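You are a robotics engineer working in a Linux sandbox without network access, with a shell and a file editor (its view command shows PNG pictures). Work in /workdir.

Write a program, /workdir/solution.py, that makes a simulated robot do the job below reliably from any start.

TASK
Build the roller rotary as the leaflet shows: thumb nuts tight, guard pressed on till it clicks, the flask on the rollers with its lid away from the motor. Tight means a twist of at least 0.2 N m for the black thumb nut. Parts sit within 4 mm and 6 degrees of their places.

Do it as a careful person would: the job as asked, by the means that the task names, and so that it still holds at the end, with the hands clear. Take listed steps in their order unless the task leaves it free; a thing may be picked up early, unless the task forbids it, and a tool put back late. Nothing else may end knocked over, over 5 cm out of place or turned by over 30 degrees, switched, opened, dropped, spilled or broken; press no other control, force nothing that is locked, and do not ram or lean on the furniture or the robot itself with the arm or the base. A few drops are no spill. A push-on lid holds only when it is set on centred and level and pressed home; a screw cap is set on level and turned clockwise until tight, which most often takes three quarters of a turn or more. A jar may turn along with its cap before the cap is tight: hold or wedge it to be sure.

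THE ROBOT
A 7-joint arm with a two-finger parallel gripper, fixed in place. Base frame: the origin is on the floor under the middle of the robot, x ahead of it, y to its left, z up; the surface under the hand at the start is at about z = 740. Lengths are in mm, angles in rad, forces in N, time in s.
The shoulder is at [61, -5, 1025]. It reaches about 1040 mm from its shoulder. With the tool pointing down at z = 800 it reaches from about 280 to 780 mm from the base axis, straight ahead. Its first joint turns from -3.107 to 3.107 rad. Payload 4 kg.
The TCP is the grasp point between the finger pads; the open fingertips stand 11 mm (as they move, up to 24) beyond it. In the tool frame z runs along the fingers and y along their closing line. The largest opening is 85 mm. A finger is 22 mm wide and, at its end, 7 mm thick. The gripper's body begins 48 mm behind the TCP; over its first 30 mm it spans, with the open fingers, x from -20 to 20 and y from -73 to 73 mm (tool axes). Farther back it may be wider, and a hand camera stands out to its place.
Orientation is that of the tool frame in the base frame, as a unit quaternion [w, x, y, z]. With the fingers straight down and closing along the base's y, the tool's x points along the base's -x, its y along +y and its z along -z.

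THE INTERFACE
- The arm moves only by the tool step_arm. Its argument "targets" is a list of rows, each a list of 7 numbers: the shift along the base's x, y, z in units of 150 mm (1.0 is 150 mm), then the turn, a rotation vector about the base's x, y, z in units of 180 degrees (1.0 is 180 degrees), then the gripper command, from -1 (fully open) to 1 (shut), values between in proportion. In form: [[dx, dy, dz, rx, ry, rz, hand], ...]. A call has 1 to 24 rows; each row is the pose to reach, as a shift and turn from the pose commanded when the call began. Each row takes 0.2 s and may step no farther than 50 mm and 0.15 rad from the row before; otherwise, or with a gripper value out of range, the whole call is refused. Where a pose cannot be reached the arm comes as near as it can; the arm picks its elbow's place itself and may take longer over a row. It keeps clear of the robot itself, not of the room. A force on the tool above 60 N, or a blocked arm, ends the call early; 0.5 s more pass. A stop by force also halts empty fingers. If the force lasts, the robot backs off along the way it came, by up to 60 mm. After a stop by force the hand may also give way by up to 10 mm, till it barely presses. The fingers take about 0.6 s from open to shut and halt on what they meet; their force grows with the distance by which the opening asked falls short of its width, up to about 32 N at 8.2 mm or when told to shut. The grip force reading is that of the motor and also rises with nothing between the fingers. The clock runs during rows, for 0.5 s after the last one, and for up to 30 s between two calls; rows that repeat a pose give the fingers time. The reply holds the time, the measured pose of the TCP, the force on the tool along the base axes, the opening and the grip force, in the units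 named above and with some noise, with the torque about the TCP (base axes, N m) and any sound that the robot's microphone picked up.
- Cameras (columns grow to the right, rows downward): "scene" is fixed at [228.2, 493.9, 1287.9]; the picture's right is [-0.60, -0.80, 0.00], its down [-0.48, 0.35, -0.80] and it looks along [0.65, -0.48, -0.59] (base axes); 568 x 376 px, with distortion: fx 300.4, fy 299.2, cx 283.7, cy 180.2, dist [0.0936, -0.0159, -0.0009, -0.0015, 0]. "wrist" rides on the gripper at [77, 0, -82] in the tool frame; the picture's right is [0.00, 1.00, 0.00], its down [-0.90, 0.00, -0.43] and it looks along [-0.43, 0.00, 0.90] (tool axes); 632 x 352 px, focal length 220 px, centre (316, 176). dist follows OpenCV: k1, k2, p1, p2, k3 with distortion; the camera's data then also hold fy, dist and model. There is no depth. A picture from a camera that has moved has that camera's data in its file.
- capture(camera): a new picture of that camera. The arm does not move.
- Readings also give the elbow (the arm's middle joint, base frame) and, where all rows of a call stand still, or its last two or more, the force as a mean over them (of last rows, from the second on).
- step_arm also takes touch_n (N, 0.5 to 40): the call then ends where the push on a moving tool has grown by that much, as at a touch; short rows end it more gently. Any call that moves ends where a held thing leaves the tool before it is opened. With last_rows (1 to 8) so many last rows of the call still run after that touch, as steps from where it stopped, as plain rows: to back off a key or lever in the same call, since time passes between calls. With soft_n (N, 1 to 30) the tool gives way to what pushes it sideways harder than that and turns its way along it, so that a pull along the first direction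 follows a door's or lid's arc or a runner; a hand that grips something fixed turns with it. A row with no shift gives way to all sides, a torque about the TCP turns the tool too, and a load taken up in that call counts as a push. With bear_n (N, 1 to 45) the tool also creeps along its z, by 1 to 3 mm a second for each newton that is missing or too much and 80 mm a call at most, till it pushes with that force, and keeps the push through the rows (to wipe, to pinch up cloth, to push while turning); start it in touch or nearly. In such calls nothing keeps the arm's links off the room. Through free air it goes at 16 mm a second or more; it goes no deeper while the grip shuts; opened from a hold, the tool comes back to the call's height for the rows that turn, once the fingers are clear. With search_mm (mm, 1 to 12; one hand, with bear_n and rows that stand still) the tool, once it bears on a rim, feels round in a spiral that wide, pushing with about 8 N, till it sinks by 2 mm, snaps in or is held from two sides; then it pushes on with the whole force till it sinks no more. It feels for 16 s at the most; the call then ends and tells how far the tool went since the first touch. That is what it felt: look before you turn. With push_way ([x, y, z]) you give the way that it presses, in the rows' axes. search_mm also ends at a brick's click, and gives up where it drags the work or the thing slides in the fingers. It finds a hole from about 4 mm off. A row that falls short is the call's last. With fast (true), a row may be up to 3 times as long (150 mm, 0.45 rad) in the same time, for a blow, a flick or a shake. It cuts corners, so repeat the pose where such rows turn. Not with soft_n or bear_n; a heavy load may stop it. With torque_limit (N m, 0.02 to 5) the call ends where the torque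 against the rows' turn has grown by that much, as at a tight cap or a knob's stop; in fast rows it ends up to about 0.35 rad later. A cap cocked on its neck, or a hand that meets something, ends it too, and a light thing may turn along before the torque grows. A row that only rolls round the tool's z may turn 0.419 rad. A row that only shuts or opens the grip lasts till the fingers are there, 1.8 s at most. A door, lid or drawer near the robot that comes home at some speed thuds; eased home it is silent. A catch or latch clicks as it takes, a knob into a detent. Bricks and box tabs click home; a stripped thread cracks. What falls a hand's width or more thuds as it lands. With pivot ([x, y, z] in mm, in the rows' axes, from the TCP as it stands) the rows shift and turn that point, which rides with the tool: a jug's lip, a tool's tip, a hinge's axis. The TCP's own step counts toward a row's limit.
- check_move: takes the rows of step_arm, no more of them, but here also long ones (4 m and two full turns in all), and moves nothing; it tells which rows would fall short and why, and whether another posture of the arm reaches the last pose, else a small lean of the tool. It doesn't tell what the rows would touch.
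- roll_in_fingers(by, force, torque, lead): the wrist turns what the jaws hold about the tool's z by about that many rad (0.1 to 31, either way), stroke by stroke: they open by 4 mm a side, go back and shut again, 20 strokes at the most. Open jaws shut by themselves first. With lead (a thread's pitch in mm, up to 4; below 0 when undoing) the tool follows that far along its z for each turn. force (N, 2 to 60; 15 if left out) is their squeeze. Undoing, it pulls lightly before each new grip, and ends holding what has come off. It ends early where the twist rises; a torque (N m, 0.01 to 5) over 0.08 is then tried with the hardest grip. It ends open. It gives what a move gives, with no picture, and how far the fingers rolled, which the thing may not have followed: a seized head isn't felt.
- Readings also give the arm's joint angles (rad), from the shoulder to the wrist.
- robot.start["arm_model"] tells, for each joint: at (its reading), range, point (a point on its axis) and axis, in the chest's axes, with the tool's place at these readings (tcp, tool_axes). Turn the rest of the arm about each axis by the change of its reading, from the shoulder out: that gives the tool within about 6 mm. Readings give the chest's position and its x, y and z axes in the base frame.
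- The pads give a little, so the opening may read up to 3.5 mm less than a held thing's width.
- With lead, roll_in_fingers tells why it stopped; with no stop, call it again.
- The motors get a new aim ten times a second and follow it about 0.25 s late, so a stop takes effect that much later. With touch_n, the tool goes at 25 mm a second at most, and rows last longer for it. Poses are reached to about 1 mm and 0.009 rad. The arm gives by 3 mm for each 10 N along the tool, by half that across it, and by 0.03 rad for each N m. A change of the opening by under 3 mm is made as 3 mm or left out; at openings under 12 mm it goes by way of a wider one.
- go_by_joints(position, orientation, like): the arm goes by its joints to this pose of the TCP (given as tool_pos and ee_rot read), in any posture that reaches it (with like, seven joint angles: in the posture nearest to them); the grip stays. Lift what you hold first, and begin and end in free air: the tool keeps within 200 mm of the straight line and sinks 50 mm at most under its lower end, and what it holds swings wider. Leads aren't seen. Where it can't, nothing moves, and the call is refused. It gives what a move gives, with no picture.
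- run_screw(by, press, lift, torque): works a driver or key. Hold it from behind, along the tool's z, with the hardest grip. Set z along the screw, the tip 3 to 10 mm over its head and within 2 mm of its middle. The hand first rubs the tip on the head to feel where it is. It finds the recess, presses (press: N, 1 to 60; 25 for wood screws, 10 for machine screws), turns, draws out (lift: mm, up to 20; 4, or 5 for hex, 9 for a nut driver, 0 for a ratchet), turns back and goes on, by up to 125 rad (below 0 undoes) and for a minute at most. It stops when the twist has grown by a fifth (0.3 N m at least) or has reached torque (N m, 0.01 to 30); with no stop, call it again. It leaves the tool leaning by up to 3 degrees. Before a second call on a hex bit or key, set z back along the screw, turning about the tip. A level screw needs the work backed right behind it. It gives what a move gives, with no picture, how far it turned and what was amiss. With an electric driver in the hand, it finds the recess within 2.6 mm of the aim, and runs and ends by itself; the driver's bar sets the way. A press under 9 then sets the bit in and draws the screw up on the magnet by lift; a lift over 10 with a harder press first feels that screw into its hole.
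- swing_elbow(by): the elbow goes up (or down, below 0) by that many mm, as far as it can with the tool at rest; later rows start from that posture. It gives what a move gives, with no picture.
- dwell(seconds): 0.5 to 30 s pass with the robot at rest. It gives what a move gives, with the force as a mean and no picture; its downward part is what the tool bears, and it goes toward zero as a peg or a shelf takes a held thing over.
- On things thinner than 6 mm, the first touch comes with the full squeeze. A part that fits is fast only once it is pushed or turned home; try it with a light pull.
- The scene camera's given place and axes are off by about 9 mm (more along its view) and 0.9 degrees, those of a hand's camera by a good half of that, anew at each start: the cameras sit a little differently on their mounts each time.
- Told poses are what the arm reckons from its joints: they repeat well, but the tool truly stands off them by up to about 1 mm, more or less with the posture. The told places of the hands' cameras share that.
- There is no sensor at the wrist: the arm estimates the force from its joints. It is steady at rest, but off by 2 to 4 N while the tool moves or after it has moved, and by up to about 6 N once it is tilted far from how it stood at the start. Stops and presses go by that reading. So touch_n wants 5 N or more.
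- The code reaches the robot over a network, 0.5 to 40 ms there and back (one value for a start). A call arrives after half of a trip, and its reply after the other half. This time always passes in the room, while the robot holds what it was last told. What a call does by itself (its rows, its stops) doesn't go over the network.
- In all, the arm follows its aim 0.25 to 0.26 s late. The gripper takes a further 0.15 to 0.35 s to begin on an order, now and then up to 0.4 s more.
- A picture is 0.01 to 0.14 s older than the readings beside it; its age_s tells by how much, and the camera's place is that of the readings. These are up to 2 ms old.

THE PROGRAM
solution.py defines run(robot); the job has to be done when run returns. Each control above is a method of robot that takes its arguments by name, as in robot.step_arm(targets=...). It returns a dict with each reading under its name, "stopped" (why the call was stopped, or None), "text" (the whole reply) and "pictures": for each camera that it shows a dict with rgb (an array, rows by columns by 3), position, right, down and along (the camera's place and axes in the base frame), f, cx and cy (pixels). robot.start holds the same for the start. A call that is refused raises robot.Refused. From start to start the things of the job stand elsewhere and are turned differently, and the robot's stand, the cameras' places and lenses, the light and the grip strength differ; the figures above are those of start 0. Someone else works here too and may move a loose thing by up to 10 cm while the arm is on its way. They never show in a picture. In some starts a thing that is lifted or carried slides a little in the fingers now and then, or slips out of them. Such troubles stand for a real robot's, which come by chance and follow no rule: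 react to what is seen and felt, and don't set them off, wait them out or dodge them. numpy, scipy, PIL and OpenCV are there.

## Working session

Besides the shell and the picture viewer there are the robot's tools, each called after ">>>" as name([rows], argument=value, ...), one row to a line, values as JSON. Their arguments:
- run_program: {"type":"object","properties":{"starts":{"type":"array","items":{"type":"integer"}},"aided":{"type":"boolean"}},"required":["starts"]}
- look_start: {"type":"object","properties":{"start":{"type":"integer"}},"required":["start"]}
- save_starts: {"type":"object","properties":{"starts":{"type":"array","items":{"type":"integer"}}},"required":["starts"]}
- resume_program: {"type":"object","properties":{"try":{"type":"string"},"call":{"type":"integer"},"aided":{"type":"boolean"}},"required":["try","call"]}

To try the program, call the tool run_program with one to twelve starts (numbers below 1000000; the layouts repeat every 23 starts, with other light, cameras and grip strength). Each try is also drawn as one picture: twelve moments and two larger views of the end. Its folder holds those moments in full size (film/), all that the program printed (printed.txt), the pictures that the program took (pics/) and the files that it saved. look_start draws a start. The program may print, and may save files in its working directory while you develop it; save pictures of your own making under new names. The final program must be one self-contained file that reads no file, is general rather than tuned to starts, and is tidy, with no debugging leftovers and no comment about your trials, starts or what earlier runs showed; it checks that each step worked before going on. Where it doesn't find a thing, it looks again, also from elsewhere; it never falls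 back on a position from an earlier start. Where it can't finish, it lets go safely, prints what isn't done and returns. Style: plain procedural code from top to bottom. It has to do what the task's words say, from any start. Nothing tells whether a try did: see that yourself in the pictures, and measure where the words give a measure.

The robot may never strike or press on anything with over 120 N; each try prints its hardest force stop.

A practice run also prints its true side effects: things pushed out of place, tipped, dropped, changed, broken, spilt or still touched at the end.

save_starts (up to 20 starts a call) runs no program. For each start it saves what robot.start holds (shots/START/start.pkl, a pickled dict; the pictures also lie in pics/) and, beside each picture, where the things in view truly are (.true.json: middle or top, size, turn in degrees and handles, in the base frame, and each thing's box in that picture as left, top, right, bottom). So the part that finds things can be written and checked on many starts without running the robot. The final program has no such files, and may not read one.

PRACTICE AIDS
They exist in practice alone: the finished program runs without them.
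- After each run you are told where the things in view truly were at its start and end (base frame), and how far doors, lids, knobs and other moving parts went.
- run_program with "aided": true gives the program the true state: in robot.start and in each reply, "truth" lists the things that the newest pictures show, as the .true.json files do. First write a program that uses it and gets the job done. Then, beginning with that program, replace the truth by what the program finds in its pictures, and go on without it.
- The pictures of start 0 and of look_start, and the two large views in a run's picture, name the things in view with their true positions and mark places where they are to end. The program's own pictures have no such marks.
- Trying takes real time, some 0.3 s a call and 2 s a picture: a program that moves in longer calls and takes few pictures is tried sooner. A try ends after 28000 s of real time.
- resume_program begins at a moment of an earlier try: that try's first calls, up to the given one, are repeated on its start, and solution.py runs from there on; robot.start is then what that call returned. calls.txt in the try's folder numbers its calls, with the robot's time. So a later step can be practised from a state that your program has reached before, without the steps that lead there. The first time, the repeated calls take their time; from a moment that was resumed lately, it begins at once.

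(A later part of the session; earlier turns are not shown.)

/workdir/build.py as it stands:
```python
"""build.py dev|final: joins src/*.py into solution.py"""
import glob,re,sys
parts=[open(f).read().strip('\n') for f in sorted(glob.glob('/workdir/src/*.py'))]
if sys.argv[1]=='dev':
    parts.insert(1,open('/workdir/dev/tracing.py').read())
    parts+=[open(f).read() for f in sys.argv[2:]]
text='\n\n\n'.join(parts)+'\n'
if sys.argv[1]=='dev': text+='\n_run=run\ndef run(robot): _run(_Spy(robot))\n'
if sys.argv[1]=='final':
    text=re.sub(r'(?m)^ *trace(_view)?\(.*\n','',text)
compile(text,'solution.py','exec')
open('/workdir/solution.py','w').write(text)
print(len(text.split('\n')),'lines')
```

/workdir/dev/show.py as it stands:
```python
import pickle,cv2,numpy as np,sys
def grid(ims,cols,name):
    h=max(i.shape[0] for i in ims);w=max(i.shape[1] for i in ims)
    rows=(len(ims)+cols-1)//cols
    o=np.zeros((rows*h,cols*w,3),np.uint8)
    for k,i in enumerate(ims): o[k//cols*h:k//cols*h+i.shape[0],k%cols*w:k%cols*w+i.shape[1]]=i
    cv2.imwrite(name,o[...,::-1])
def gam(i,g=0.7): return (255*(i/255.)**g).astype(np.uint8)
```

```bash
cd /workdir && python build.py final && grep -h 'insert guard' runs/0[1-4]*/log.txt | awk '{print $7}' | sort -n | tr '\n' ' '; echo; grep -h 'insert guard' runs/0[2-4]*/log.txt | head -3; grep -h 'seated guard' runs/0[2-4]*/log.txt | head -3; python - <<'E'
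import glob,re
import numpy as np
for f in sorted(glob.glob('/workdir/runs/0[2-4]*/log.txt')):
    L=open(f).read().split('\n')
    for i,l in enumerate(L):
        if 'insert guard' in l:
            s=[x for x in L[i:i+12] if 'seated guard' in x]
            h=[x for x in L[max(0,i-12):i] if ' held ' in x]
            print(f[14:26],re.sub(r'.*insert guard','',l)[:45],'|',re.sub(r'.*seated guard','',s[0])[:34] if s else None,'|',re.sub(r'.*held','',h[-1])[:50] if h else '')
E
```

```text
1716 lines
-2.47 -2.08 -2.06 -2.06 -2.00 -1.96 -1.92 -1.90 -1.87 -1.87 -1.84 -1.82 -1.81 -1.80 -1.77 -1.77 -1.66 -1.61 -1.59 -1.55 -1.54 -1.52 -1.51 -1.51 -1.50 -1.50 -1.50 -1.46 -1.45 -1.45 -1.45 -1.44 -1.42 -1.39 -1.39 -1.38 -1.37 -1.35 -1.27 -1.25 -1.22 -1.18 -1.00 [ [ [ [ [ [ [ [ [ [ [ [-0.05 [-0.1 [-0.16 [-0.2 [-0.2 [-0.47 [-0.48 [-0.58 [-0.7 [-0.87 [-0.91 [-0.99 [-1.45 [0.17 [0.25 [0.34 [0.36 [0.47 [0.5 [0.61 [0.69 [0.73 [0.86 [0.93 3.11 3.14 3.22 3.24 3.34 3.57 3.58 3.77 3.97 8.61 13.32 13.45 13.57 13.61 13.65 13.66 13.67 13.69 13.73 13.73 13.74 13.74 13.77 13.77 13.79 13.80 13.80 13.81 13.83 13.84 13.84 13.89 13.89 13.91 13.91 13.94 13.95 13.96 13.97 14.00 14.03 14.05 14.06 14.14 14.16 14.16 14.20 14.30 16.65 27.50 27.50 27.51 27.70 27.73 27.75 27.79 27.91 28.26 77.00 
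[1226|1893] insert guard (0, 0) short -1.77 [ 0.62 -0.3 ] ('TRUE', [0.2, 1.1, 86.8])
[1210|1981] insert guard (0, 0) short -1.55 [0.5  0.59] ('TRUE', [0.2, -0.5, 85.8])
[1254|2108] insert guard (0, 0) short -1.54 [-0.13 -0.15] ('TRUE', [-0.8, 0.6, 87.8])
[1229|1897] seated guard [0.33 0.39 0.15] 0.25 1.00 ('TRUE', [0.3, 0.1, 0.8])
[1242|1919] seated guard [ 0.47  0.41 -0.69] 0.26 0.99 ('TRUE', [0.3, 0.1, -0.2])
[1281|1946] seated guard [ 0.82 -0.17 -0.07] 1.95 0.95 ('TRUE', [0.3, 0.1, -0.2])
020_start138  (0, 0) short -1.77 [ 0.62 -0.3 ] ('TRUE', [0 |  [0.33 0.39 0.15] 0.25 1.00 ('TRUE |  0.94 [ 0.62  0.56 -0.18] [ 0.01  0.31 -0.17]
020_start146  (0, 0) short -1.55 [0.5  0.59] ('TRUE', [0.2 |  [0.16 0.92 1.35] 0.45 0.90 ('TRUE |  0.71 [ 0.72 -0.89 -0.15] [ 0.01  0.77 -0.09]
020_start149  (0, 0) short -1.54 [-0.13 -0.15] ('TRUE', [- |  [0.45 0.31 0.88] 0.48 0.99 ('TRUE |  0.88 [ 0.52  0.13 -0.31] [ 0.01  0.07 -0.11]
020_start150  (0, 0) short -1.92 [ 0.42 -0.76] ('TRUE', [0 |  [0.22 0.36 0.14] 0.50 1.00 ('TRUE |  0.90 [ 0.63  0.27 -0.29] [ 0.02  0.37 -0.09]
020_start151  (0, 0) short -1.50 [0.37 0.1 ] ('TRUE', [0.6 |  [0.1  0.41 1.15] 0.32 1.00 ('TRUE |  0.93 [ 0.16  0.44 -0.54] [ 0.02 -0.02 -0.04]
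020_start152  (0, 0) short -1.45 [0.45 0.31] ('TRUE', [-0. |  [ 0.49 -0.15  0.72] 0.67 0.97 ('T |  0.89 [ 0.49  0.28 -0.56] [-0.01  0.18 -0.11]
020_start154  (0, 0) short -1.35 [ 0.67 -0.  ] ('TRUE', [- |  [0.12 0.12 0.38] 0.59 1.00 ('TRUE |  0.96 [ 0.03  0.03 -0.46] [ 0.    0.33 -0.13]
020_start156  (0, 0) short -1.25 [ 0.88 -0.21] ('TRUE', [- |  [0.47 0.3  0.59] 0.76 0.99 ('TRUE |  0.89 [ 0.32 -0.02  0.12] [0.05 0.19 0.11]
020_start157  (0, 0) short -1.51 [ 0.26 -0.55] ('TRUE', [1 |  [0.38 0.38 0.75] 0.78 0.98 ('TRUE |  0.88 [ 0.25  0.56 -0.43] [ 0.07  0.35 -0.19]
020_start160  (0, 0) short 3.11 [0.29 0.67] ('TRUE', [0.3, | None |  0.94 [ 0.12  0.23 -0.63] [ 0.01  0.4  -0.15]
020_start160  (0.8, 0) short -1.39 [-0.69  0.29] ('TRUE',  |  [ 0.43 -0.27  1.33] 0.56 0.98 ('T |  0.94 [-0.73  0.03 -0.1 ] [ 0.01 -0.53  0.01]
022_start164  (0, 0) short -1.46 [ 0.4  -0.35] ('TRUE', [0 |  [0.24 0.4  0.61] 0.43 0.99 ('TRUE |  0.87 [-0.07  0.22 -0.06] [ 0.02  0.25 -0.08]
022_start176  (0, 0) short -1.51 [0.32 0.76] ('TRUE', [0.4 |  [ 0.03 -0.01  0.93] 0.51 0.99 ('T |  0.88 [ 0.57 -0.61 -0.76] [ 0.01  0.14 -0.16]
026_start162  (0, 0) short -1.50 [ 0.11 -0.28] ('TRUE', [- |  [0.07 0.41 0.56] 0.31 0.99 ('TRUE |  0.86 [0.64 0.14 0.22] [ 0.01  0.73 -0.06]
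026_start165  (0, 0) short 27.50 [0.65 0.4 ] ('TRUE', [-1. | None |  0.96 [ 0.5   0.02 -0.33] [0.   0.65 0.03]
026_start165  (0.8, 0) short 14.00 [-0.52 -0.25] ('TRUE',  | None |  1.00 [ 0.27 -0.   -0.13] [ 0.01 -0.02 -0.05]
026_start165  (-1.5, 0) short 13.89 [ 0.34 -0.74] ('TRUE', | None |  0.94 [ 0.15  0.06 -0.1 ] [ 0.01  0.01 -0.02]
026_start165  (2.2, 0) short 13.57 [0.22 0.54] ('TRUE', [- | None |  0.95 [ 0.07  0.01 -0.06] [ 0.01 -0.02 -0.03]
026_start165  (0, 1.5) short 14.14 [-0.69  0.12] ('TRUE',  | None |  0.93 [ 0.15 -0.02 -0.09] [0.   0.02 0.05]
026_start165  (0, -1.5) short 27.75 [ 0.32 -0.07] ('TRUE', | None |  0.97 [-0.16 -0.02  0.08] [ 0.   -0.22  0.01]
026_start165  (0, 0) short 13.77 [-0.32  0.62] ('TRUE', [- | None |  0.94 [0.64 0.02 0.38] [0.01 0.94 0.04]
026_start165  (0.8, 0) short 13.32 [-0.15  0.37] ('TRUE',  | None |  0.94 [-0.15  0.02 -0.01] [ 0.02 -0.49 -0.02]
026_start165  (-1.5, 0) short 13.80 [ 0.07 -0.3 ] ('TRUE', | None |  0.94 [ 0.16  0.   -0.1 ] [ 0.02  0.08 -0.02]
026_start165  (2.2, 0) short 13.45 [0.36 0.31] ('TRUE', [- | None |  0.96 [0.02 0.01 0.08] [ 0.01  0.5  -0.  ]
026_start165  (0, 1.5) short 13.74 [ 0.1  -0.53] ('TRUE',  | None |  0.96 [ 0.15  0.01 -0.23] [-0.01 -0.21  0.01]
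026_start165  (0, -1.5) short 27.79 [0.11 0.36] ('TRUE', [ | None |  0.96 [-0.09 -0.01  0.14] [0.01 0.07 0.  ]
026_start165  (0, 0) short 13.84 [-0.38  0.26] ('TRUE', [0 | None |  0.98 [ 0.68  0.09 -0.09] [ 0.01  0.2  -0.04]
026_start165  (0.8, 0) short 13.81 [ 0.02 -0.59] ('TRUE',  | None |  0.94 [ 0.01  0.01 -0.09] [ 0.02 -0.83 -0.05]
026_start165  (-1.5, 0) short 13.97 [-0.02  0.52] ('TRUE', | None |  0.96 [-0.27 -0.04 -0.06] [ 0.01 -0.14  0.03]
026_start165  (2.2, 0) short 13.80 [ 0.02 -0.  ] ('TRUE',  | None |  0.92 [-0.21 -0.    0.02] [ 0.   -0.28  0.03]
026_start165  (0, 1.5) short 13.73 [ 0.45 -0.35] ('TRUE',  | None |  0.98 [-0.36 -0.03  0.05] [-0.03 -0.06  0.07]
026_start165  (0, -1.5) short 28.26 [ 0.1  -0.12] ('TRUE', | None |  0.98 [-0.13  0.03 -0.22] [ 0.   -0.2   0.02]
026_start165  (0, 0) short 13.61 [ 0.17 -0.01] ('TRUE', [0 | None |  1.00 [-0.21  0.06 -0.04] [0.   0.34 0.03]
026_start165  (0.8, 0) short 13.69 [0.07 0.21] ('TRUE', [0 | None |  1.00 [ 0.01  0.   -0.04] [ 0.01 -0.14 -0.02]
026_start165  (-1.5, 0) short 14.16 [-0.34 -0.05] ('TRUE', | None |  1.00 [ 0.17 -0.   -0.09] [ 0.01  0.17 -0.02]
026_start165  (2.2, 0) short 13.73 [0.26 0.23] ('TRUE', [0 | None |  0.94 [ 0.18  0.02 -0.04] [ 0.01 -0.   -0.01]
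026_start165  (0, 1.5) short 14.05 [-0.71  0.04] ('TRUE',  | None |  0.95 [ 0.22 -0.02 -0.13] [ 0.01  0.06 -0.02]
026_start165  (0, -1.5) short 27.50 [ 0.38 -0.53] ('TRUE', | None |  0.96 [-0.25 -0.02  0.14] [ 0.01 -0.13 -0.01]
026_start165  (0, 0) short 14.30 [0.54 0.47] ('TRUE', [-0. | None |  0.96 [ 0.07  0.09 -0.06] [0.   0.82 0.06]
026_start165  (0.8, 0) short 13.66 [ 0.05 -0.47] ('TRUE',  | None |  0.96 [-0.24 -0.02  0.07] [ 0.01 -0.64 -0.02]
026_start165  (-1.5, 0) short 14.16 [-0.23  0.26] ('TRUE', | None |  0.94 [ 0.26  0.02 -0.03] [ 0.01  0.63 -0.01]
026_start165  (2.2, 0) short 13.94 [0.25 0.  ] ('TRUE', [- | None |  0.96 [ 0.02  0.01 -0.03] [ 0.01  0.03 -0.  ]
026_start165  (0, 1.5) short 13.74 [-0.79 -0.23] ('TRUE',  | None |  0.96 [ 0.01 -0.04 -0.05] [ 0.   -0.32 -0.01]
026_start165  (0, -1.5) short 27.70 [ 0.44 -0.28] ('TRUE', | None |  0.94 [0.03 0.   0.14] [-0.01  0.09 -0.  ]
026_start165  (0, 0) short 13.83 [-0.7  -0.37] ('TRUE', [- | None |  1.00 [0.31 0.02 0.01] [0.01 0.08 0.01]
026_start165  (0.8, 0) short 13.65 [0.33 0.31] ('TRUE', [- | None |  0.95 [ 0.01 -0.01 -0.09] [ 0.01 -0.01 -0.02]
026_start165  (-1.5, 0) short 14.03 [-0.05 -0.38] ('TRUE', | None |  0.91 [-0.23  0.02 -0.2 ] [ 0.01 -0.04 -0.  ]
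026_start165  (2.2, 0) short 14.06 [0.25 0.42] ('TRUE', [- | None |  0.93 [ 0.03 -0.03  0.05] [ 0.02  0.25 -0.02]
026_start165  (0, 1.5) short 13.89 [-0.04 -0.26] ('TRUE',  | None |  0.95 [ 0.04 -0.   -0.03] [ 0.02 -0.19  0.  ]
026_start165  (0, -1.5) short 27.51 [-0.19 -0.37] ('TRUE', | None |  0.98 [ 0.16 -0.02 -0.  ] [ 0.01  0.04 -0.02]
026_start165  (0, 0) short 13.91 [0.28 0.02] ('TRUE', [0.2 | None |  1.00 [ 0.51  0.   -0.08] [0.   0.49 0.04]
026_start165  (0.8, 0) short 13.67 [-0.14 -0.07] ('TRUE',  | None |  0.98 [-0.13  0.01  0.08] [ 0.01 -0.04 -0.01]
026_start165  (-1.5, 0) short 13.79 [ 0.31 -0.28] ('TRUE', | None |  0.89 [ 0.27  0.01 -0.23] [ 0.02 -0.23 -0.05]
026_start165  (2.2, 0) short 13.91 [0.45 1.01] ('TRUE', [- | None |  0.98 [-0.01  0.    0.1 ] [ 0.01  0.41 -0.02]
026_start165  (0, 1.5) short 13.84 [-0.25 -0.53] ('TRUE',  | None |  0.98 [ 0.02 -0.01 -0.15] [ 0.   -0.71  0.  ]
026_start165  (0, -1.5) short 27.91 [-0.23 -0.11] ('TRUE', | None |  0.96 [0.18 0.01 0.02] [0.01 0.79 0.01]
026_start165  (0, 0) short 13.95 [ 0.24 -0.21] ('TRUE', [- | None |  0.98 [ 0.89  0.01 -0.19] [ 0.02  0.76 -0.03]
026_start165  (0.8, 0) short 13.96 [-0.32  0.29] ('TRUE',  | None |  0.96 [ 0.08  0.03 -0.06] [ 0.02 -0.02 -0.05]
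026_start165  (-1.5, 0) short 14.20 [0.22 0.07] ('TRUE', [ | None |  0.94 [ 0.18  0.02 -0.16] [0.01 0.03 0.05]
026_start165  (2.2, 0) short 16.65 [-0.32 -0.51] ('TRUE',  | None |  0.96 [-0.13 -0.03  0.07] [ 0.01 -0.13  0.02]
026_start165  (0, 1.5) short 13.77 [0.18 0.07] ('TRUE', [0 | None |  0.95 [1.21 0.13 2.78] [0.   1.31 0.03]
026_start165  (0, -1.5) short 27.73 [0.02 0.07] ('TRUE', [ | None |  0.94 [ 0.01 -0.    0.04] [ 0.01 -0.01 -0.02]
026_start168  (0, 0) short -1.82 [0.26 0.42] ('TRUE', [1.3 |  [0.26 0.42 1.39] 0.22 0.99 ('TRUE |  0.94 [ 1.02 -0.02 -0.07] [ 0.    0.58 -0.02]
026_start171  (0, 0) short -2.06 [-0.44 -0.51] ('TRUE', [- |  [ 0.42 -0.2   0.9 ] 0.77 0.99 ('T |  0.95 [ 0.37  0.37 -0.41] [ 0.02  0.36 -0.03]
026_start177  (0, 0) short -1.39 [0.44 0.02] ('TRUE', [-0. |  [0.41 0.29 0.33] 0.42 1.00 ('TRUE |  0.87 [ 0.45  0.33 -0.51] [ 0.04  0.25 -0.08]
027_start174  (0, 0) short -1.80 [ 0.86 -0.24] ('TRUE', [0 |  [0.49 0.74 0.98] 0.26 0.99 ('TRUE |  0.95 [0.35 0.16 0.51] [ 0.01 -0.01 -0.07]
028_start165  (0, 0) short -2.00 [0.23 0.73] ('TRUE', [0.9 |  [ 0.03 -0.1   0.78] 0.67 0.98 ('T |  0.87 [ 0.04 -0.08  0.13] [ 0.11  0.12 -0.31]
029_start200  (0, 0) short -1.45 [ 0.07 -0.25]  |  [0.49 0.62 0.95] 0.39 1.00  |  0.98 [ 0.62  0.35 -0.16] [ 0.    0.2  -0.23]
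029_start201  (0, 0) short -1.87 [0.18 1.15]  |  [ 0.51 -0.53  0.66] 0.10 1.00  |  0.88 [ 0.21 -0.67 -0.57] [-0.04  0.29  0.06]
029_start202  (0, 0) short -1.50 [ 0.21 -0.51]  |  [0.05 0.34 1.29] 0.39 1.00  |  0.84 [ 0.21  0.41 -0.18] [ 0.01  0.52 -0.09]
029_start203  (0, 0) short -1.52 [ 0.84 -0.2 ]  |  [0.14 0.06 0.53] 0.71 0.99  |  0.81 [ 0.88 -0.27 -0.98] [-0.   -0.22 -0.26]
029_start204  (0, 0) short -1.42 [ 0.11 -0.45]  |  [ 0.49 -0.37  1.49] 0.40 1.00  |  0.96 [ 1.02  0.48 -0.92] [ 0.01  0.42 -0.13]
029_start205  (0, 0) short -1.27 [0.19 0.13]  |  [0.22 0.29 0.41] 0.54 1.00  |  0.79 [ 0.78 -0.13 -0.55] [-0.    0.62 -0.04]
029_start206  (0, 0) short -1.18 [ 0.53 -0.27]  |  [ 0.72 -0.7   1.41] 0.30 0.96  |  0.94 [ 1.38  0.17 -0.53] [0.01 0.39 0.06]
029_start207  (0, 0) short -1.38 [-0.21 -0.22]  |  [0.53 0.66 1.38] 0.94 0.99  |  0.98 [ 0.54  0.45 -0.31] [-0.01  0.04 -0.04]
029_start208  (0, 0) short -1.45 [-0.08 -0.73]  |  [ 0.44 -0.01  0.49] 0.60 0.96  |  0.82 [ 0.22  0.1  -0.63] [ 0.01  0.02 -0.14]
029_start209  (0, 0) short -2.06 [-0.1  0. ]  |  [0.37 0.53 1.17] 0.57 0.98  |  0.94 [ 0.05  0.45 -0.18] [-0.01 -0.01 -0.13]
029_start210  (0, 0) short -1.59 [ 0.49 -0.46]  |  [0.41 0.67 1.26] 0.67 0.96  |  1.00 [0.87 0.12 0.18] [ 0.01  0.32 -0.24]
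029_start211  (0, 0) short -2.08 [-0.24  0.59]  |  [ 0.55 -0.07 -0.09] 0.51 0.99  |  0.77 [ 0.44 -0.01 -0.39] [-0.09 -0.14  0.03]
031_start217  (0, 0) short -1.22 [ 0.75 -0.28] ('TRUE', [0 |  [ 0.72 -0.49  0.35] 0.44 0.99 ('T |  0.85 [ 0.83 -0.01 -0.69] [ 0.02  0.48 -0.17]
031_start221  (0, 0) short -1.96 [ 0.39 -0.67] ('TRUE', [- |  [0.59 0.44 0.99] 0.70 1.00 ('TRUE |  0.90 [0.76 0.24 0.5 ] [ 0.02 -0.07 -0.13]
031_start222  (0, 0) short -1.77 [0.06 0.36] ('TRUE', [1.4 |  [ 0.12  0.14 -0.58] 0.05 0.99 ('T |  0.92 [ 0.53  0.13 -0.4 ] [ 0.01  0.29 -0.05]
034_start217  (0, 0) short -1.00 [0.98 1.02] ('TRUE', [-0. |  [ 0.47 -0.27  1.18] 0.71 1.00 ('T |  0.78 [ 0.3  -0.69 -0.86] [ 0.01  0.08 -0.1 ]
034_start221  (0, 0) short -1.84 [ 0.1  -0.12] ('TRUE', [1 |  [0.47 0.22 0.88] 0.56 0.96 ('TRUE |  0.87 [0.23 0.06 0.45] [ 0.01 -0.48 -0.23]
034_start222  (0, 0) short 3.24 [0.31 0.63] ('TRUE', [1.4, | None |  0.94 [ 2.31 -0.24 -0.65] [-0.02  1.25 -0.05]
034_start222  (0.8, 0) short 3.22 [0.54 0.71] ('TRUE', [1. | None |  0.88 [ 0.28  0.05 -0.11] [-0.02  0.15 -0.07]
034_start222  (-1.5, 0) short 3.77 [0.59 0.34] ('TRUE', [1 | None |  0.85 [ 0.1   0.04 -0.02] [-0.02  0.14 -0.06]
034_start222  (2.2, 0) short 3.14 [-0.82  0.71] ('TRUE', [ | None |  0.92 [-0.06  0.04  0.01] [-0.03 -0.03 -0.  ]
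034_start222  (0, 1.5) short 77.00 [0.13 0.39] ('TRUE', [2 | None |  0.79 [0.28 0.01 0.09] [-0.03  0.08 -0.01]
034_start222  (0, -1.5) short -1.66 [0.33 0.58] ('TRUE', [ |  [ 0.2   0.37 -0.22] 0.13 1.00 ('T |  0.79 [-0.    0.05 -0.04] [-0.02 -0.05 -0.03]
034_start223  (0, 0) short -1.81 [ 0.18 -0.16] ('TRUE', [0 |  [0.12 0.42 0.95] 0.89 0.95 ('TRUE |  0.76 [ 0.14 -0.38  0.21] [ 0.05  0.29 -0.08]
036_start186  (0, 0) short -1.44 [0.21 0.17] ('TRUE', [-0. |  [ 0.06 -0.24  0.48] 0.43 1.00 ('T |  0.85 [ 0.21  0.46 -0.8 ] [ 0.    0.09 -0.12]
036_start192  (0, 0) short 3.34 [0.45 0.05] ('TRUE', [2.1, | None |  0.88 [ 0.45 -0.56 -0.07] [ 0.   -0.05 -0.16]
036_start192  (0.8, 0) short 3.58 [0.04 0.32] ('TRUE', [2. | None |  0.87 [-0.2   0.12 -0.14] [-0.08 -0.39  0.02]
036_start192  (-1.5, 0) short 3.97 [ 0.45 -0.23] ('TRUE',  | None |  0.87 [-0.02 -0.04 -0.08] [-0.02 -0.05 -0.06]
036_start192  (2.2, 0) short 3.57 [0.17 0.17] ('TRUE', [2. | None |  0.88 [-0.27  0.15  0.06] [-0.09 -0.11  0.04]
036_start192  (0, 1.5) short 8.61 [0.67 0.05] ('TRUE', [2. | None |  0.81 [-0.67 -0.23 -1.01] [-0.02 -5.76  0.11]
036_start192  (0, -1.5) short -1.61 [-0.11  0.27] ('TRUE', |  [-0.1  -0.03  0.05] 0.77 0.99 ('T |  0.84 [-0.27  0.14  1.41] [-0.05  4.71  0.18]
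037_start171  (0, 0) short -1.87 [ 0.13 -0.66] ('TRUE', [- |  [ 0.53 -0.47  0.85] 0.47 0.99 ('T |  0.95 [ 0.56 -0.   -0.26] [ 0.02  0.12 -0.07]
037_start177  (0, 0) short -1.37 [0.68 0.05] ('TRUE', [-0. |  [0.23 0.34 0.95] 0.69 0.99 ('TRUE |  0.87 [ 0.17  0.42 -0.07] [-0.01 -0.17 -0.11]
040_start243  (0, 0) short -1.90 [-0.42 -0.5 ]  |  [0.07 0.37 0.01] 0.68 0.93  |  0.76 [ 0.14 -0.58  0.24] [ 0.02  0.66 -0.16]
040_start246  (0, 0) short -2.47 [-0.28 -0.29]  |  [0.5  0.52 0.86] 0.62 0.96  |  0.90 [-1.04 -0.26  0.92] [ 0.08 -0.38  0.12]
```

```bash
cd /workdir && cat src/e_find.py
```

```text
# ---------------------------------------------------------------- finding things on the table

CELL = 3.0
WHOLE_TABLE = (214, 1000, -620, 700)
VAGUE = ("flask", "rest")  # the kinds without clear edges
LEAST_LIKENESS = dict(base=0.6, leaflet=0.5, rest=0.4, motor=0.45, block=0.55, roller=0.45,
                      bar=0.5, nut=0.6, guard=0.5, flask=0.5)


def plan_view(views, window, level, known):
    """Edges and colours that the pictures agree on in a level plane, on a grid over the window (x0, x1, y0, y1)."""
    xs, ys = np.arange(window[0], window[1], CELL / 2), np.arange(window[2], window[3], CELL / 2)
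    grid = np.stack([*np.meshgrid(xs, ys), np.full((len(ys), len(xs)), level)], -1)
    total, weights = 0, 1e-3
    for view in views:
        to_camera = inverse(camera(view))
        mask = view.clear.astype(np.uint8)
        for body, where in known:
            cover(view, mask, body, to_camera @ where, 2)
        seen = apply(to_camera, grid).astype(np.float32)
        pixels = project(view, seen).astype(np.float32)
        steep = (camera(view)[2, 3] - level) / np.linalg.norm(seen, axis=2)
        weight = cv2.remap(mask, pixels, None, cv2.INTER_NEAREST) * (seen[..., 2] > 30) * steep ** 4
        image = sample(view.image, pixels)
        total = total + np.dstack([edge_field(image), image]) * weight[..., None]
        weights = weights + weight[..., None]
    return cv2.resize((total / weights).astype(np.float32), None, fx=0.5, fy=0.5, interpolation=cv2.INTER_AREA)


def colour_map(plan, name):
    """Where a plan view shows a colour."""
    colours = plan[..., 2:] + 1
    brightness = colours.mean(2)
    tint = np.median((colours / brightness[..., None])[brightness > 10], axis=0) if brightness.max() > 10 else 1
    table = cv2.medianBlur(np.minimum(brightness, 255).astype(np.uint8), 35)[..., None] * tint + 1
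    return has_colour(name, (colours / table).reshape(-1, 3)).reshape(brightness.shape).astype(np.float32)


def sweep(plan, body, lying, window, turns):
    """Poses of a body that lies so, the likeliest first: its top is compared with the plan view at every place and turn."""
    up = lying[2, :3]
    eye = inverse(lying)[:3, 3] + 5000 * up
    facing = np.sort([body.left @ up, body.right @ up], axis=0)
    edges = np.flatnonzero((facing[1] > 0.1) & (body.crease | (facing[0] < 0.1)) & (np.abs(body.tangents @ up) < 0.5) &
                           ~hidden(body.points, eye, body))
    edges = edges[::len(edges) // 90 + 1]
    top = (body.skin_normals @ up > 0.5) & ~hidden(body.skin, eye, body)
    patches = [np.flatnonzero(top & (body.colours == name)) for name in sorted(set(body.colours[top]))]
    patches = [patch[np.linspace(0, len(patch) - 1, 9).astype(int)] for patch in patches]
    pad = int(2 * body.radius / CELL)

    @functools.cache
    def layer(level, what):
        image = plan(TABLE + level)
        return np.pad(cv2.GaussianBlur(image[..., what] if what in (0, 1) else colour_map(image, what), (0, 0), 0.8), pad)

    def under(point, what):
        i, j = np.rint(point[:2] / CELL).astype(int) + pad
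        return layer(round(point[2] / 10) * 10, what)[j:-2 * pad + j or None, i:-2 * pad + i or None]

    best, best_turn = 0, 0
    for turn in turns:
        at = pose(turn=Z * turn) @ lying
        tangents = body.tangents[edges] @ at[:3, :3].T
        angles = (2 * np.arctan2(tangents[:, 0], -tangents[:, 1])).astype(np.float32)
        met = sum(np.cos(a) * under(p, 0) + np.sin(a) * under(p, 1) for p, a in zip(apply(at, body.points[edges]), angles))
        colour = sum(under(apply(at, body.skin[k]), body.colours[k]) for patch in patches for k in patch)
        score = met / len(edges) * (0.15 + colour / (9 * len(patches)))
        best, best_turn = np.maximum(best, score), np.where(score > best, turn, best_turn)
    peaks = sorted(np.argwhere((best == cv2.dilate(best, np.ones((7, 7)))) & (best > 0.04)), key=lambda p: -best[tuple(p)])
    return [pose((window[0] + (i + 0.25) * CELL, window[2] + (j + 0.25) * CELL, TABLE), Z * best_turn[j, i]) @ lying
            for j, i in peaks[:100]]


def screens(level=TABLE):
    """The known things whose share of a picture holds nothing new at this height."""
    return [(SHAPES[t.kind], t.at) for t in now.things
            if t.kind not in ("rest", "base") and apply(t.at, SHAPES[t.kind].corners)[:, 2].max() > level]


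def planner(views, window, on_top=False):
    return functools.cache(lambda level: plan_view(views, window, level, screens(level - 4 if on_top else TABLE)))


def nudged(at, body, by):
    """The pose, shifted and turned about the body's middle."""
    middle = apply(at, body.corners.mean(0))
    return pose(middle + by[:3], by[3:6]) @ pose(-middle) @ at


def around(view, but=None):
    """The known things that could hide something in a picture, in the camera's axes."""
    return [(SHAPES[t.kind], inverse(now.mount @ now.lens) @ now.hold if t is now.held else inverse(camera(view)) @ t.at)
            for t in now.things if t is not but and t.kind != "rest"]


def best_views(views, body, at, count, but=None, least=0.2):
    """The pictures that show most of a body, and nearest; each shows more than the least share of it."""
    points = body.points[::max(1, len(body.points) // 40)]
    worth = []
    for view in views:
        placed = inverse(camera(view)) @ at
        share = in_sight(view, apply(placed, points), around(view, but)).mean()
        worth.append((share > least) * share / np.linalg.norm(placed[:3, 3]) ** 2)
    return [views[k] for k in np.argsort(worth)[::-1][:count] if worth[k] > 0]


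def grope(kind, at, views, shifts, turns):
    """Of the poses that these level shifts and turns make of a guess, the one whose outline meets most edges."""
    body, sights = SHAPES[kind], []
    for view in views:
        back, mask = inverse(camera(view)), np.pad(view.clear[1:-1, 1:-1], 1).astype(np.uint8)
        for other, where in screens():
            cover(view, mask, other, back @ where, 2)
        points, _, normals = outline(view, body, back @ at)
        every = len(points) // 90 + 1
        angles = 2 * np.arctan2(normals[::every, 1], normals[::every, 0])
        sights.append((view, view.field * mask[..., None], back, points[::every], angles))
    best = (-np.inf, at)
    for turn in turns:
        turned, score = nudged(at, body, np.r_[0, 0, 0, Z * turn]), np.zeros(len(shifts))
        for view, edges, back, points, angles in sights:
            field = sample(edges, project(view, apply(back @ turned, points) + (shifts @ back[:3, :3].T)[:, None]))
            score += (field[..., 0] * np.cos(angles) + field[..., 1] * np.sin(angles)).mean(1)
        best = max(best, (score.max(), shifted(turned, shifts[score.argmax()])), key=lambda b: b[0])
    return best[1]


def level_grid(along, across, step, turn=0.0):
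    u, v = np.meshgrid(np.arange(-along, along + 0.1, step), np.arange(-across, across + 0.1, step))
    return apply(pose(turn=Z * turn), np.c_[u.ravel(), v.ravel(), 0 * u.ravel()])


def refine(kind, at, views, spread, reaches, but=None, by_colour=True):
    """The pose near the given one that fits the pictures best, and how like the kind it looks there (0 to 1)."""
    body = SHAPES[kind]
    if not views:
        return at, 0.0
    backs, others = [inverse(camera(v)) for v in views], [around(v, but) for v in views]
    by, met = fit(lambda x: [(v, body, back @ nudged(at, body, x), o) for v, back, o in zip(views, backs, others)],
                  spread, reaches)
    at = nudged(at, body, by)
    return at, met * (0.3 + 0.7 * colour_share(views, body, [back @ at for back in backs], others) if by_colour else 1)


def play(kind, shift):
    """How far a thing that lies on the table may be from a guess: shifts, then turns."""
    rolls = kind in ("roller", "flask")
    return [shift, shift, 2 * shift if rolls else 0.7] + [0.03 * shift if rolls else 0.004] * 2 + [0.03 * shift]


def is_flipped(part, at, views):
    """Whether the pictures clearly show a part the other way round than in this pose."""
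    if part.kind not in FLIPS:
        return False
    other = at @ FLIPS[part.kind]
    this, that = (refine(part.kind, guess, views, play(part.kind, 1), (3, 2, 2), part)[1] for guess in (at, other))
    return that > this + 0.15 and lowest(SHAPES[part.kind], other) > TABLE - 4


def overlaps(kind, at, thing):
    """Whether a body at this pose would stand within another thing."""
    a, b, relative = SHAPES[kind], SHAPES[thing.kind], inverse(thing.at) @ at
    return distance(at, thing.at) < a.radius + b.radius and (
        inside(apply(relative, a.cloud), b, -2.5).mean() > 0.05 or
        inside(apply(inverse(relative), b.cloud), a, -2.5).mean() > 0.05 or
        (kind == thing.kind and np.linalg.norm(apply(relative, a.corners.mean(0)) - a.corners.mean(0)) < 15))


def is_borne(kind, at):
    """Whether a thing at this pose would lie on the table or on a known thing."""
    height = lowest(SHAPES[kind], at) - TABLE
    return abs(height) < 3.5 or height > 0 and touches(SHAPES[kind], at, obstacles(), 6)


def own_share(kind, at, views):
    """How much of a thing's outline is in sight without being the outline of a known thing as well."""
    own, whole = 0, 1
    for view in views:
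        placed, others = inverse(camera(view)) @ at, around(view)
        _, pixels, normals = outline(view, SHAPES[kind], placed, others)
        _, known, across = map(np.vstack, zip(*(outline(view, body, where, others) for body, where in others)))
        gaps = pixels[:, None] - known
        same = (np.linalg.norm(gaps, axis=2) < 4) & (np.abs((gaps * across).sum(2)) < 1.5) & (np.abs(normals @ across.T) > 0.97)
        own, whole = own + (~same.any(1)).sum(), whole + len(outline(view, SHAPES[kind], placed, ())[0])
    return own / whole


def sweep_poses(kind, any_way, askew):
    """The poses to sweep for: lying on the table or, with askew, raised off it or propped up at one end."""
    body = SHAPES[kind]
    level = [lying_pose(*way) for way in (LYING[kind] if any_way and kind != "nut" else LYING[kind][:1 + any_way])]
    if not askew:
        return level
    across = X if kind == "guard" else Y
    propped = [pose(turn=across * pitch * DEG) @ at for at in level[:2] for pitch in (-36, -18, 18, 36) if kind != "nut"]
    return ([shifted(at, Z * raised) for at in level for raised in (9, 30, 55, 70)] +
            [shifted(at, -Z * lowest(body, at)) for at in propped])


def ways_to_lie(kind, peak, any_way, askew):
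    """The poses to start a fit from at a peak of a sweep, which can't tell them apart."""
    body = SHAPES[kind]
    if kind == "nut" and any_way:
        floor = shifted(pose(peak[:3, 3]), Z * (lowest(body, peak) - peak[2, 3]))
        return [floor @ turn @ shifted(lying_pose(up, height), X * 13 * up[0])
                for up, height in LYING[kind] for turn in turns_about(Z, 12 if up[0] else 1)]
    pitches = (0, -20, 20) if askew and kind in ("roller", "bar", "block") else (0,)
    return [nudged(peak, body, np.r_[0, 0, 0, np.cross(Z, peak[:3, 0]) * pitch * DEG]) @ turn
            for turn in turns_about(Z, 2 if kind in ("motor", "guard", *VAGUE) else 1) for pitch in pitches]


def fit_askew(kind, starts, views):
    """The poses, tilted at will but borne by something, that fit the pictures; each with its kind and likeness."""
    near = best_views(views, SHAPES[kind], starts[0], 3, least=0.55)
    reaches = (5, 4, 3) if kind == "nut" else (12, 9, 7, 5, 4)
    for at in starts if len(near) > 1 else ():
        at = refine(kind, at, near, [8, 8, 12, 0.25, 0.25, 0.1], reaches, by_colour=False)[0]
        at, likeness = refine(kind, at, near, [3, 3, 3, 0.05, 0.05, 0.05], (5, 3, 2, 2))
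        if is_borne(kind, at):
            yield kind, at, likeness * min(1, 2 * own_share(kind, at, near)) - 0.05


def guess_from(kind, peak, views, any_way, askew):
    """The poses that fit the pictures near a peak of a sweep, each with its kind and likeness."""
    near, starts = best_views(views, SHAPES[kind], peak, 3), ways_to_lie(kind, peak, any_way, askew)
    if kind in VAGUE:
        starts = [grope(kind, at, near, level_grid(24, 24, 3), np.arange(-15, 16, 5) * DEG) for at in starts]
    elif kind == "nut" and any_way:
        starts = [grope(kind, at, near, level_grid(18, 18, 1.5), np.array([-10, 0, 10]) * DEG) for at in starts]
    if askew:
        return list(fit_askew(kind, starts, views))
    return [(kind, *refine(kind, at, near, play(kind, 3), (5, 3, 2, 2))) for at in starts]


def find(wanted, views, window, any_way=False, askew=False):
    """Add to the known things those of the wanted kinds (with their numbers) that the pictures show in a window.

    With any_way they may have tipped over; with askew they lie on top of something else, or lean on it.
    """
    plan, guesses = planner(views, window, askew), []
    for kind, count in wanted.items():
        turns = 1 if kind == "nut" else 4 * int(SHAPES[kind].radius / 5 + 3)
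        for lying in sweep_poses(kind, any_way, askew):
            peaks = sweep(plan, SHAPES[kind], lying, window, np.arange(turns) * 2 * np.pi / turns)
            for peak in itertools.islice((p for p in peaks if is_free(kind, p)), count + (6 if kind in VAGUE else 3)):
                guesses += guess_from(kind, peak, views, any_way, askew)
    for count in (3, 2, 1) if askew else ():  # the best fits may have come to rest at a wrong tilt
        for kind, at, _ in sorted(guesses, key=lambda g: -g[2])[:count]:
            tilted = [nudged(at, SHAPES[kind], np.r_[0, 0, 0, axis * angle * DEG])
                      for axis in at[:3, :3].T for angle in (-40, -20, 20, 40)]
            guesses += fit_askew(kind, tilted, views)
    admit(guesses, dict(wanted))


def is_free(kind, at):
    """Whether there is room on the table for a thing at this pose; parts may lie on the rollers' rest."""
    rivals = [t for t in now.things if (kind == "rest") == (t.kind == "rest") or t.kind == "leaflet"]
    return at[0, 3] > WHOLE_TABLE[0] and not any(overlaps(kind, at, t) for t in rivals)


def admit(guesses, wanted):
    """Take the likeliest guesses (kind, pose, likeness) among the known things."""
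    for kind, at, likeness in sorted(guesses, key=lambda g: -g[2]):
        if wanted[kind] and likeness > LEAST_LIKENESS[kind] and is_free(kind, at):
            now.things.append(SimpleNamespace(kind=kind, at=at, done=False))
            trace("admit", kind, at[:3, 3].round(), likeness)
            wanted[kind] -= 1


def find_leaflets(views):
    """Add the standing leaflets to the known things, one by one, going by their foot lines."""
    window, body = (500, 1100, -760, 640), SHAPES["leaflet"]
    foot, count = shape([box((-210, 210), (-96, -94), (0, 1), "steel")]), 0
    while count < len(now.things):
        count, guesses = len(now.things), []
        for at in sweep(planner(views, window), foot, pose(), window, np.arange(-120, -60, 1.5) * DEG)[:8]:
            at = grope("leaflet", at, views, level_grid(240, 4, 4, heading(at)), np.array([-1, 0, 1]) * DEG)
            near = best_views(views, body, at, 5)
            guesses.append(("leaflet", *refine("leaflet", at, near, [5, 5, 1, 0.003, 0.003, 0.02], (5, 3, 2))))
        admit(guesses, {"leaflet": 1})


def calibrate(views, at, reaches):
    """Fit the base's pose and the hand camera's true place on its mount together. Returns that pose and the fit."""
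    body, lens = SHAPES["base"], now.lens

    def base_at(x):
        return shifted(at @ pose(turn=Z * x[8]), (x[6], x[7], 0))

    x, met = fit(lambda x: [(v, body, inverse(v.told @ lens @ pose(x[:3], x[3:6])) @ base_at(x), around(v)) for v in views],
                 [6] * 3 + [0.012] * 3 + [5, 5, 0.03], reaches)
    return base_at(x), lens @ pose(x[:3], x[3:6]), met


def find_base(one_way, other_way):
    """Find the base in pictures that were taken with the hand spun two opposite ways, and calibrate the camera on it."""
    window, plate = (330, 950, -450, 500), shape(SHAPES["base"].solids[:1])
    first, second = (sweep(planner(views, window), plate, pose(), window, np.arange(0, 180, 2.5) * DEG)[:4]
                     for views in (one_way, other_way))
    fits = []
    for a, b in itertools.product(first, second):
        if distance(a, b) < 40 and abs(np.sin(heading(a) - heading(b))) < 0.1:
            error = (b - a)[:3, 3] / 2
            now.lens = pose(one_way[0].told[:3, :3].T @ error)
            fits += [calibrate(one_way + other_way, shifted(a, error) @ turn, (8, 6, 4, 3, 2, 2))
                     for turn in turns_about(Z, 2)]
    at, now.lens, met = max(fits, key=lambda f: f[2], default=(None, pose(), 0))
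    if met > LEAST_LIKENESS["base"]:
        now.calibrated = True
        for view in one_way + other_way:
            mask_hand(view)
        return at
```

```bash
cd /workdir/dev && python - <<'E'
import cv2,numpy as np
from show import gam
ims=[gam(cv2.imread(f'/workdir/runs/039_start246/pics/{n}_wrist.png'),.7) for n in (394,397,401,404,409,521,524,529)]
cv2.imwrite('/tmp/q.png',np.vstack([np.hstack(ims[k:k+2]) for k in (0,2,4,6)]))
E
```

```text
(no output)
```

View /tmp/q.png

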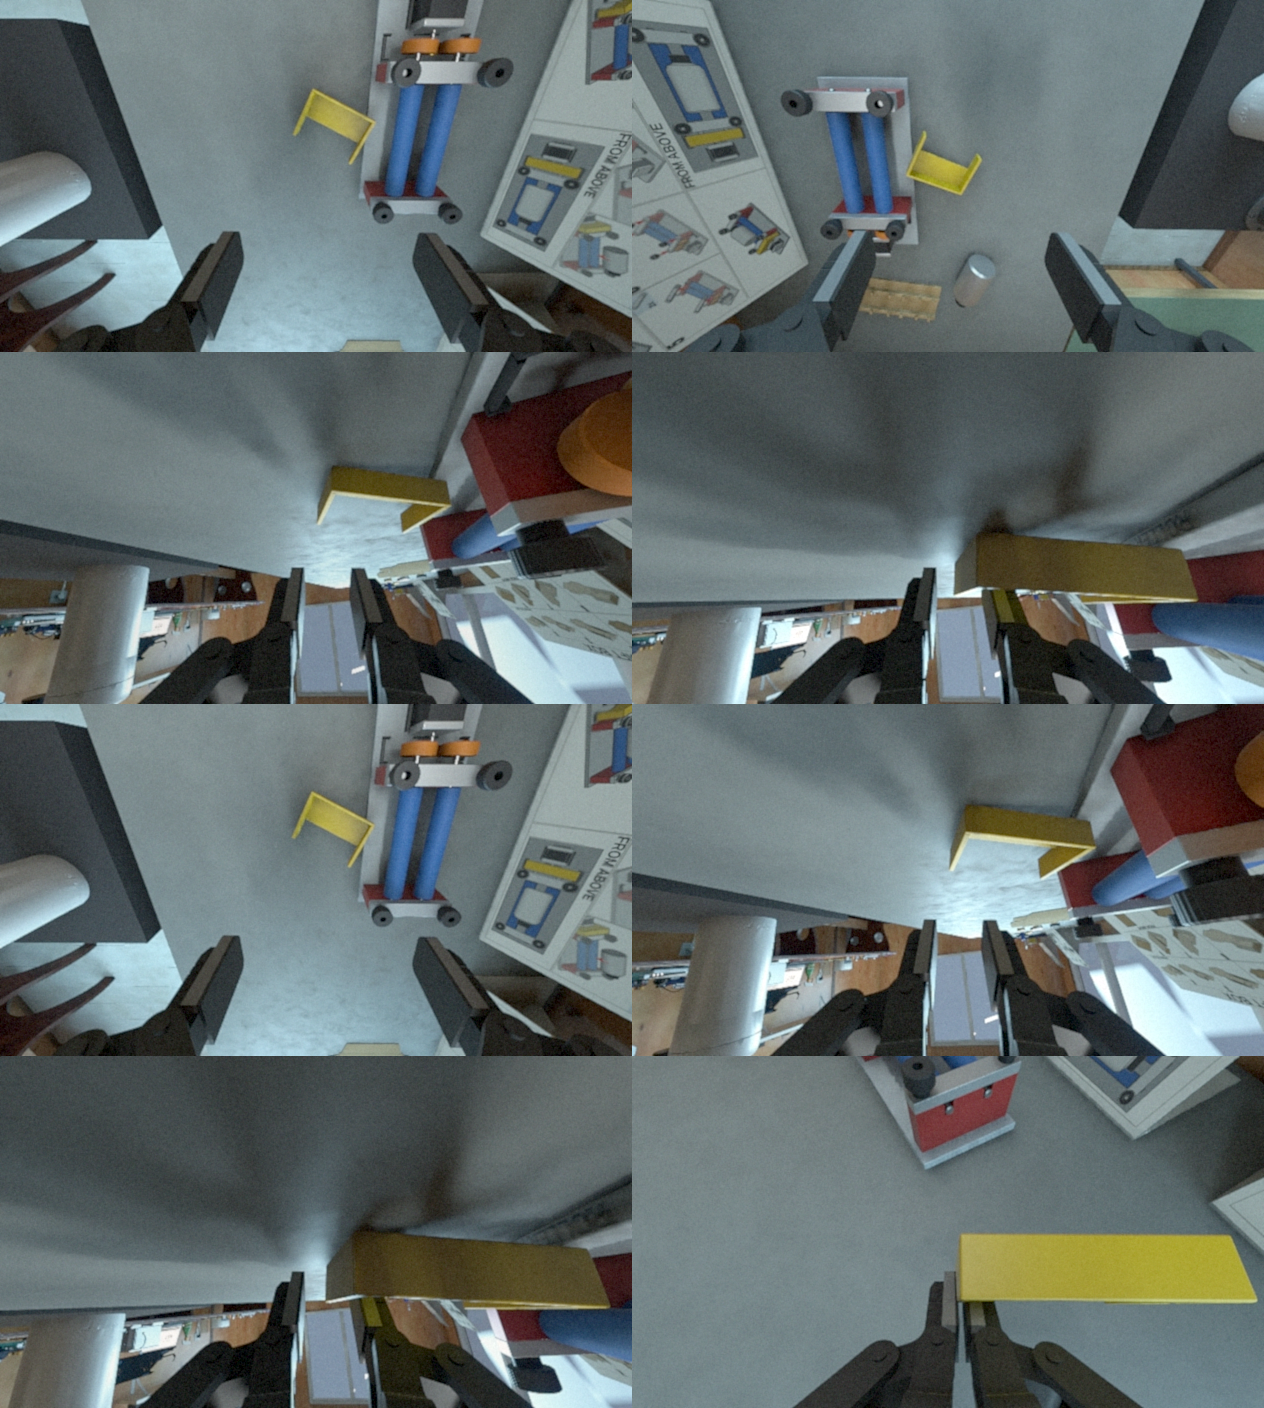

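```bash
cd /workdir && sed -n 1,176p src/c_vision.py | grep -n "^def " ; sed -n '/^def make_view/,/^def camera/p;/^def fit/,/^def colour_share/p' src/c_vision.py | head -110; cat runs/039_start246/pics/404_wrist.json
```

```text
3:def project(view, points):
8:def sample(image, pixels):
14:def in_sight(view, seen, others):
29:def outline(view, body, placed, others=None):
48:def find_edges(view, pixels, normals, reach):
65:def fit(sights, spread, reaches):
105:def make_view(picture, opening):
120:def cover(view, mask, body, placed, margin):
132:def mask_hand(view):
139:def camera(view):
143:def edge_field(image, floor=25):
152:def has_colour(name, colours):
162:def colour_share(views, body, places, others):
def fit(sights, spread, reaches):
    """Find the numbers x for which the edges of sights(x) lie on those in the pictures.

    sights(x) lists (view, body, its pose in the camera's axes, others); spread is how far each number may stray.
    Returns x and the share of the edges that was met.
    """
    spread = np.array(spread, float)
    x, met = np.zeros(len(spread)), 0.0
    for reach in reaches:
        marks = []
        for view, body, placed, others in sights(x * spread):
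            points, pixels, normals = outline(view, body, placed, others)
            offset, contrast = find_edges(view, pixels, normals, reach)
            marks.append((points, normals, (pixels * normals).sum(1) + offset, np.clip((contrast - 0.03) / 0.12, 0, 1)))
        trust = np.concatenate([m[3] for m in marks])
        if len(trust) < 8:
            return x * spread, 0.0

        def misses(trial):
            return np.concatenate([(project(view, apply(placed, points)) * normals).sum(1) - goal for
                                   (view, _, placed, _), (points, normals, goal, _) in zip(sights(trial * spread), marks)])

        miss = misses(x)
        slope = np.array([misses(x + step) - miss for step in 1e-3 * np.eye(len(x))]).T / 1e-3
        step = np.zeros(len(x))
        for scale in (0.6 * reach, 0.3 * reach, 0.2 * reach, 0.2 * reach):
            weight = trust / (1 + ((miss + slope @ step) / scale) ** 2) / max(1.0, reach / 2) ** 2
            step = -np.linalg.solve(slope.T * weight @ slope + np.eye(len(x)), slope.T * weight @ miss + x)
        x += step
        met = float(np.mean((np.abs(miss + slope @ step) < 0.9) * np.minimum(3 * trust, 1)))
    return x * spread, met


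# ---------------------------------------------------------------- pictures

HUES = {"red": (0, 11, 0.4), "orange": (22, 12, 0.45), "yellow": (45, 13, 0.45), "brass": (38, 15, 0.3),
        "blue": (218, 15, 0.4), "wood": (30, 20, 0.14)}  # hue, its spread, least saturation
GREYS = {"dark": (0, 0.82), "grey": (1.05, 99), "steel": (0.6, 99), "pale": (0.9, 99)}  # brightness


def make_view(picture, opening):
def make_view(picture, opening):
    """A picture of the hand camera, with what is needed to compare shapes with it."""
    """A picture of the hand camera, with what is needed to compare shapes with it."""
    axes = Rotation.from_matrix(np.array([picture["right"], picture["down"], picture["along"]]).T).as_matrix()
    axes = Rotation.from_matrix(np.array([picture["right"], picture["down"], picture["along"]]).T).as_matrix()
    rgb = np.ascontiguousarray(picture["rgb"], np.uint8)
    rgb = np.ascontiguousarray(picture["rgb"], np.uint8)
    view = SimpleNamespace(told=pose(picture["position"], axes), f=picture["f"], rgb=rgb, opening=opening,
    view = SimpleNamespace(told=pose(picture["position"], axes), f=picture["f"], rgb=rgb, opening=opening,
                           centre=np.array([picture["cx"], picture["cy"]]) - 0.5, size=np.array(rgb.shape[1::-1]),
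                           centre=np.array([picture["cx"], picture["cy"]]) - 0.5, size=np.array(rgb.shape[1::-1]),
                           image=cv2.GaussianBlur(rgb.astype(np.float32), (0, 0), 0.6))
                           image=cv2.GaussianBlur(rgb.astype(np.float32), (0, 0), 0.6))
    now.mounts.append(inverse(now.tool) @ view.told)
    now.mounts.append(inverse(now.tool) @ view.told)
    mounts = np.array(now.mounts)
    mounts = np.array(now.mounts)
    now.mount = pose(mounts[:, :3, 3].mean(0), Rotation.from_matrix(mounts[:, :3, :3]).mean().as_matrix())
    now.mount = pose(mounts[:, :3, 3].mean(0), Rotation.from_matrix(mounts[:, :3, :3]).mean().as_matrix())
    view.field = cv2.GaussianBlur(edge_field(view.image), (0, 0), 1.0)
    view.field = cv2.GaussianBlur(edge_field(view.image), (0, 0), 1.0)
    mask_hand(view)
    mask_hand(view)
    return view
    return view




def cover(view, mask, body, placed, margin):
def cover(view, mask, body, placed, margin):
    """Clear a mask where a body stands in the picture."""
    """Clear a mask where a body stands in the picture."""
    for solid in body.solids:
    for solid in body.solids:
        seen = apply(placed, solid.corners)
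        seen = apply(placed, solid.corners)
        near, far = seen[seen[:, 2] < 10], seen[seen[:, 2] >= 10]
        near, far = seen[seen[:, 2] < 10], seen[seen[:, 2] >= 10]
        cuts = [a + (b - a) * (10 - a[2]) / (b[2] - a[2]) for a in near for b in far]
        cuts = [a + (b - a) * (10 - a[2]) / (b[2] - a[2]) for a in near for b in far]
        if len(far):
        if len(far):
            ring = cv2.convexHull(np.rint(project(view, np.vstack([far] + cuts))).astype(np.int32))
            ring = cv2.convexHull(np.rint(project(view, np.vstack([far] + cuts))).astype(np.int32))
            cv2.fillConvexPoly(mask, ring, 0)
            cv2.fillConvexPoly(mask, ring, 0)
            cv2.polylines(mask, [ring], True, 0, 2 * margin + 1)
            cv2.polylines(mask, [ring], True, 0, 2 * margin + 1)




def mask_hand(view):
def mask_hand(view):
    mask = np.ones(view.size[::-1], np.uint8)
    mask = np.ones(view.size[::-1], np.uint8)
    fingers = hull(hand_shape(view.opening).solids[:7])
    fingers = hull(hand_shape(view.opening).solids[:7])
    cover(view, mask, fingers, inverse(now.mount @ now.lens), 3 if now.calibrated else 20)
    cover(view, mask, fingers, inverse(now.mount @ now.lens), 3 if now.calibrated else 20)
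    view.clear = mask > 0
    view.clear = mask > 0




def camera(view):
def camera(view):
{"position": [496.1, 224.7, 773.2], "right": [0.9429, -0.3154, 0.1068], "down": [-0.1985, -0.2752, 0.9407], "along": [-0.2674, -0.9082, -0.3221], "f": 220.0, "cx": 316.0, "cy": 176.0, "age_s": 0.05}
```

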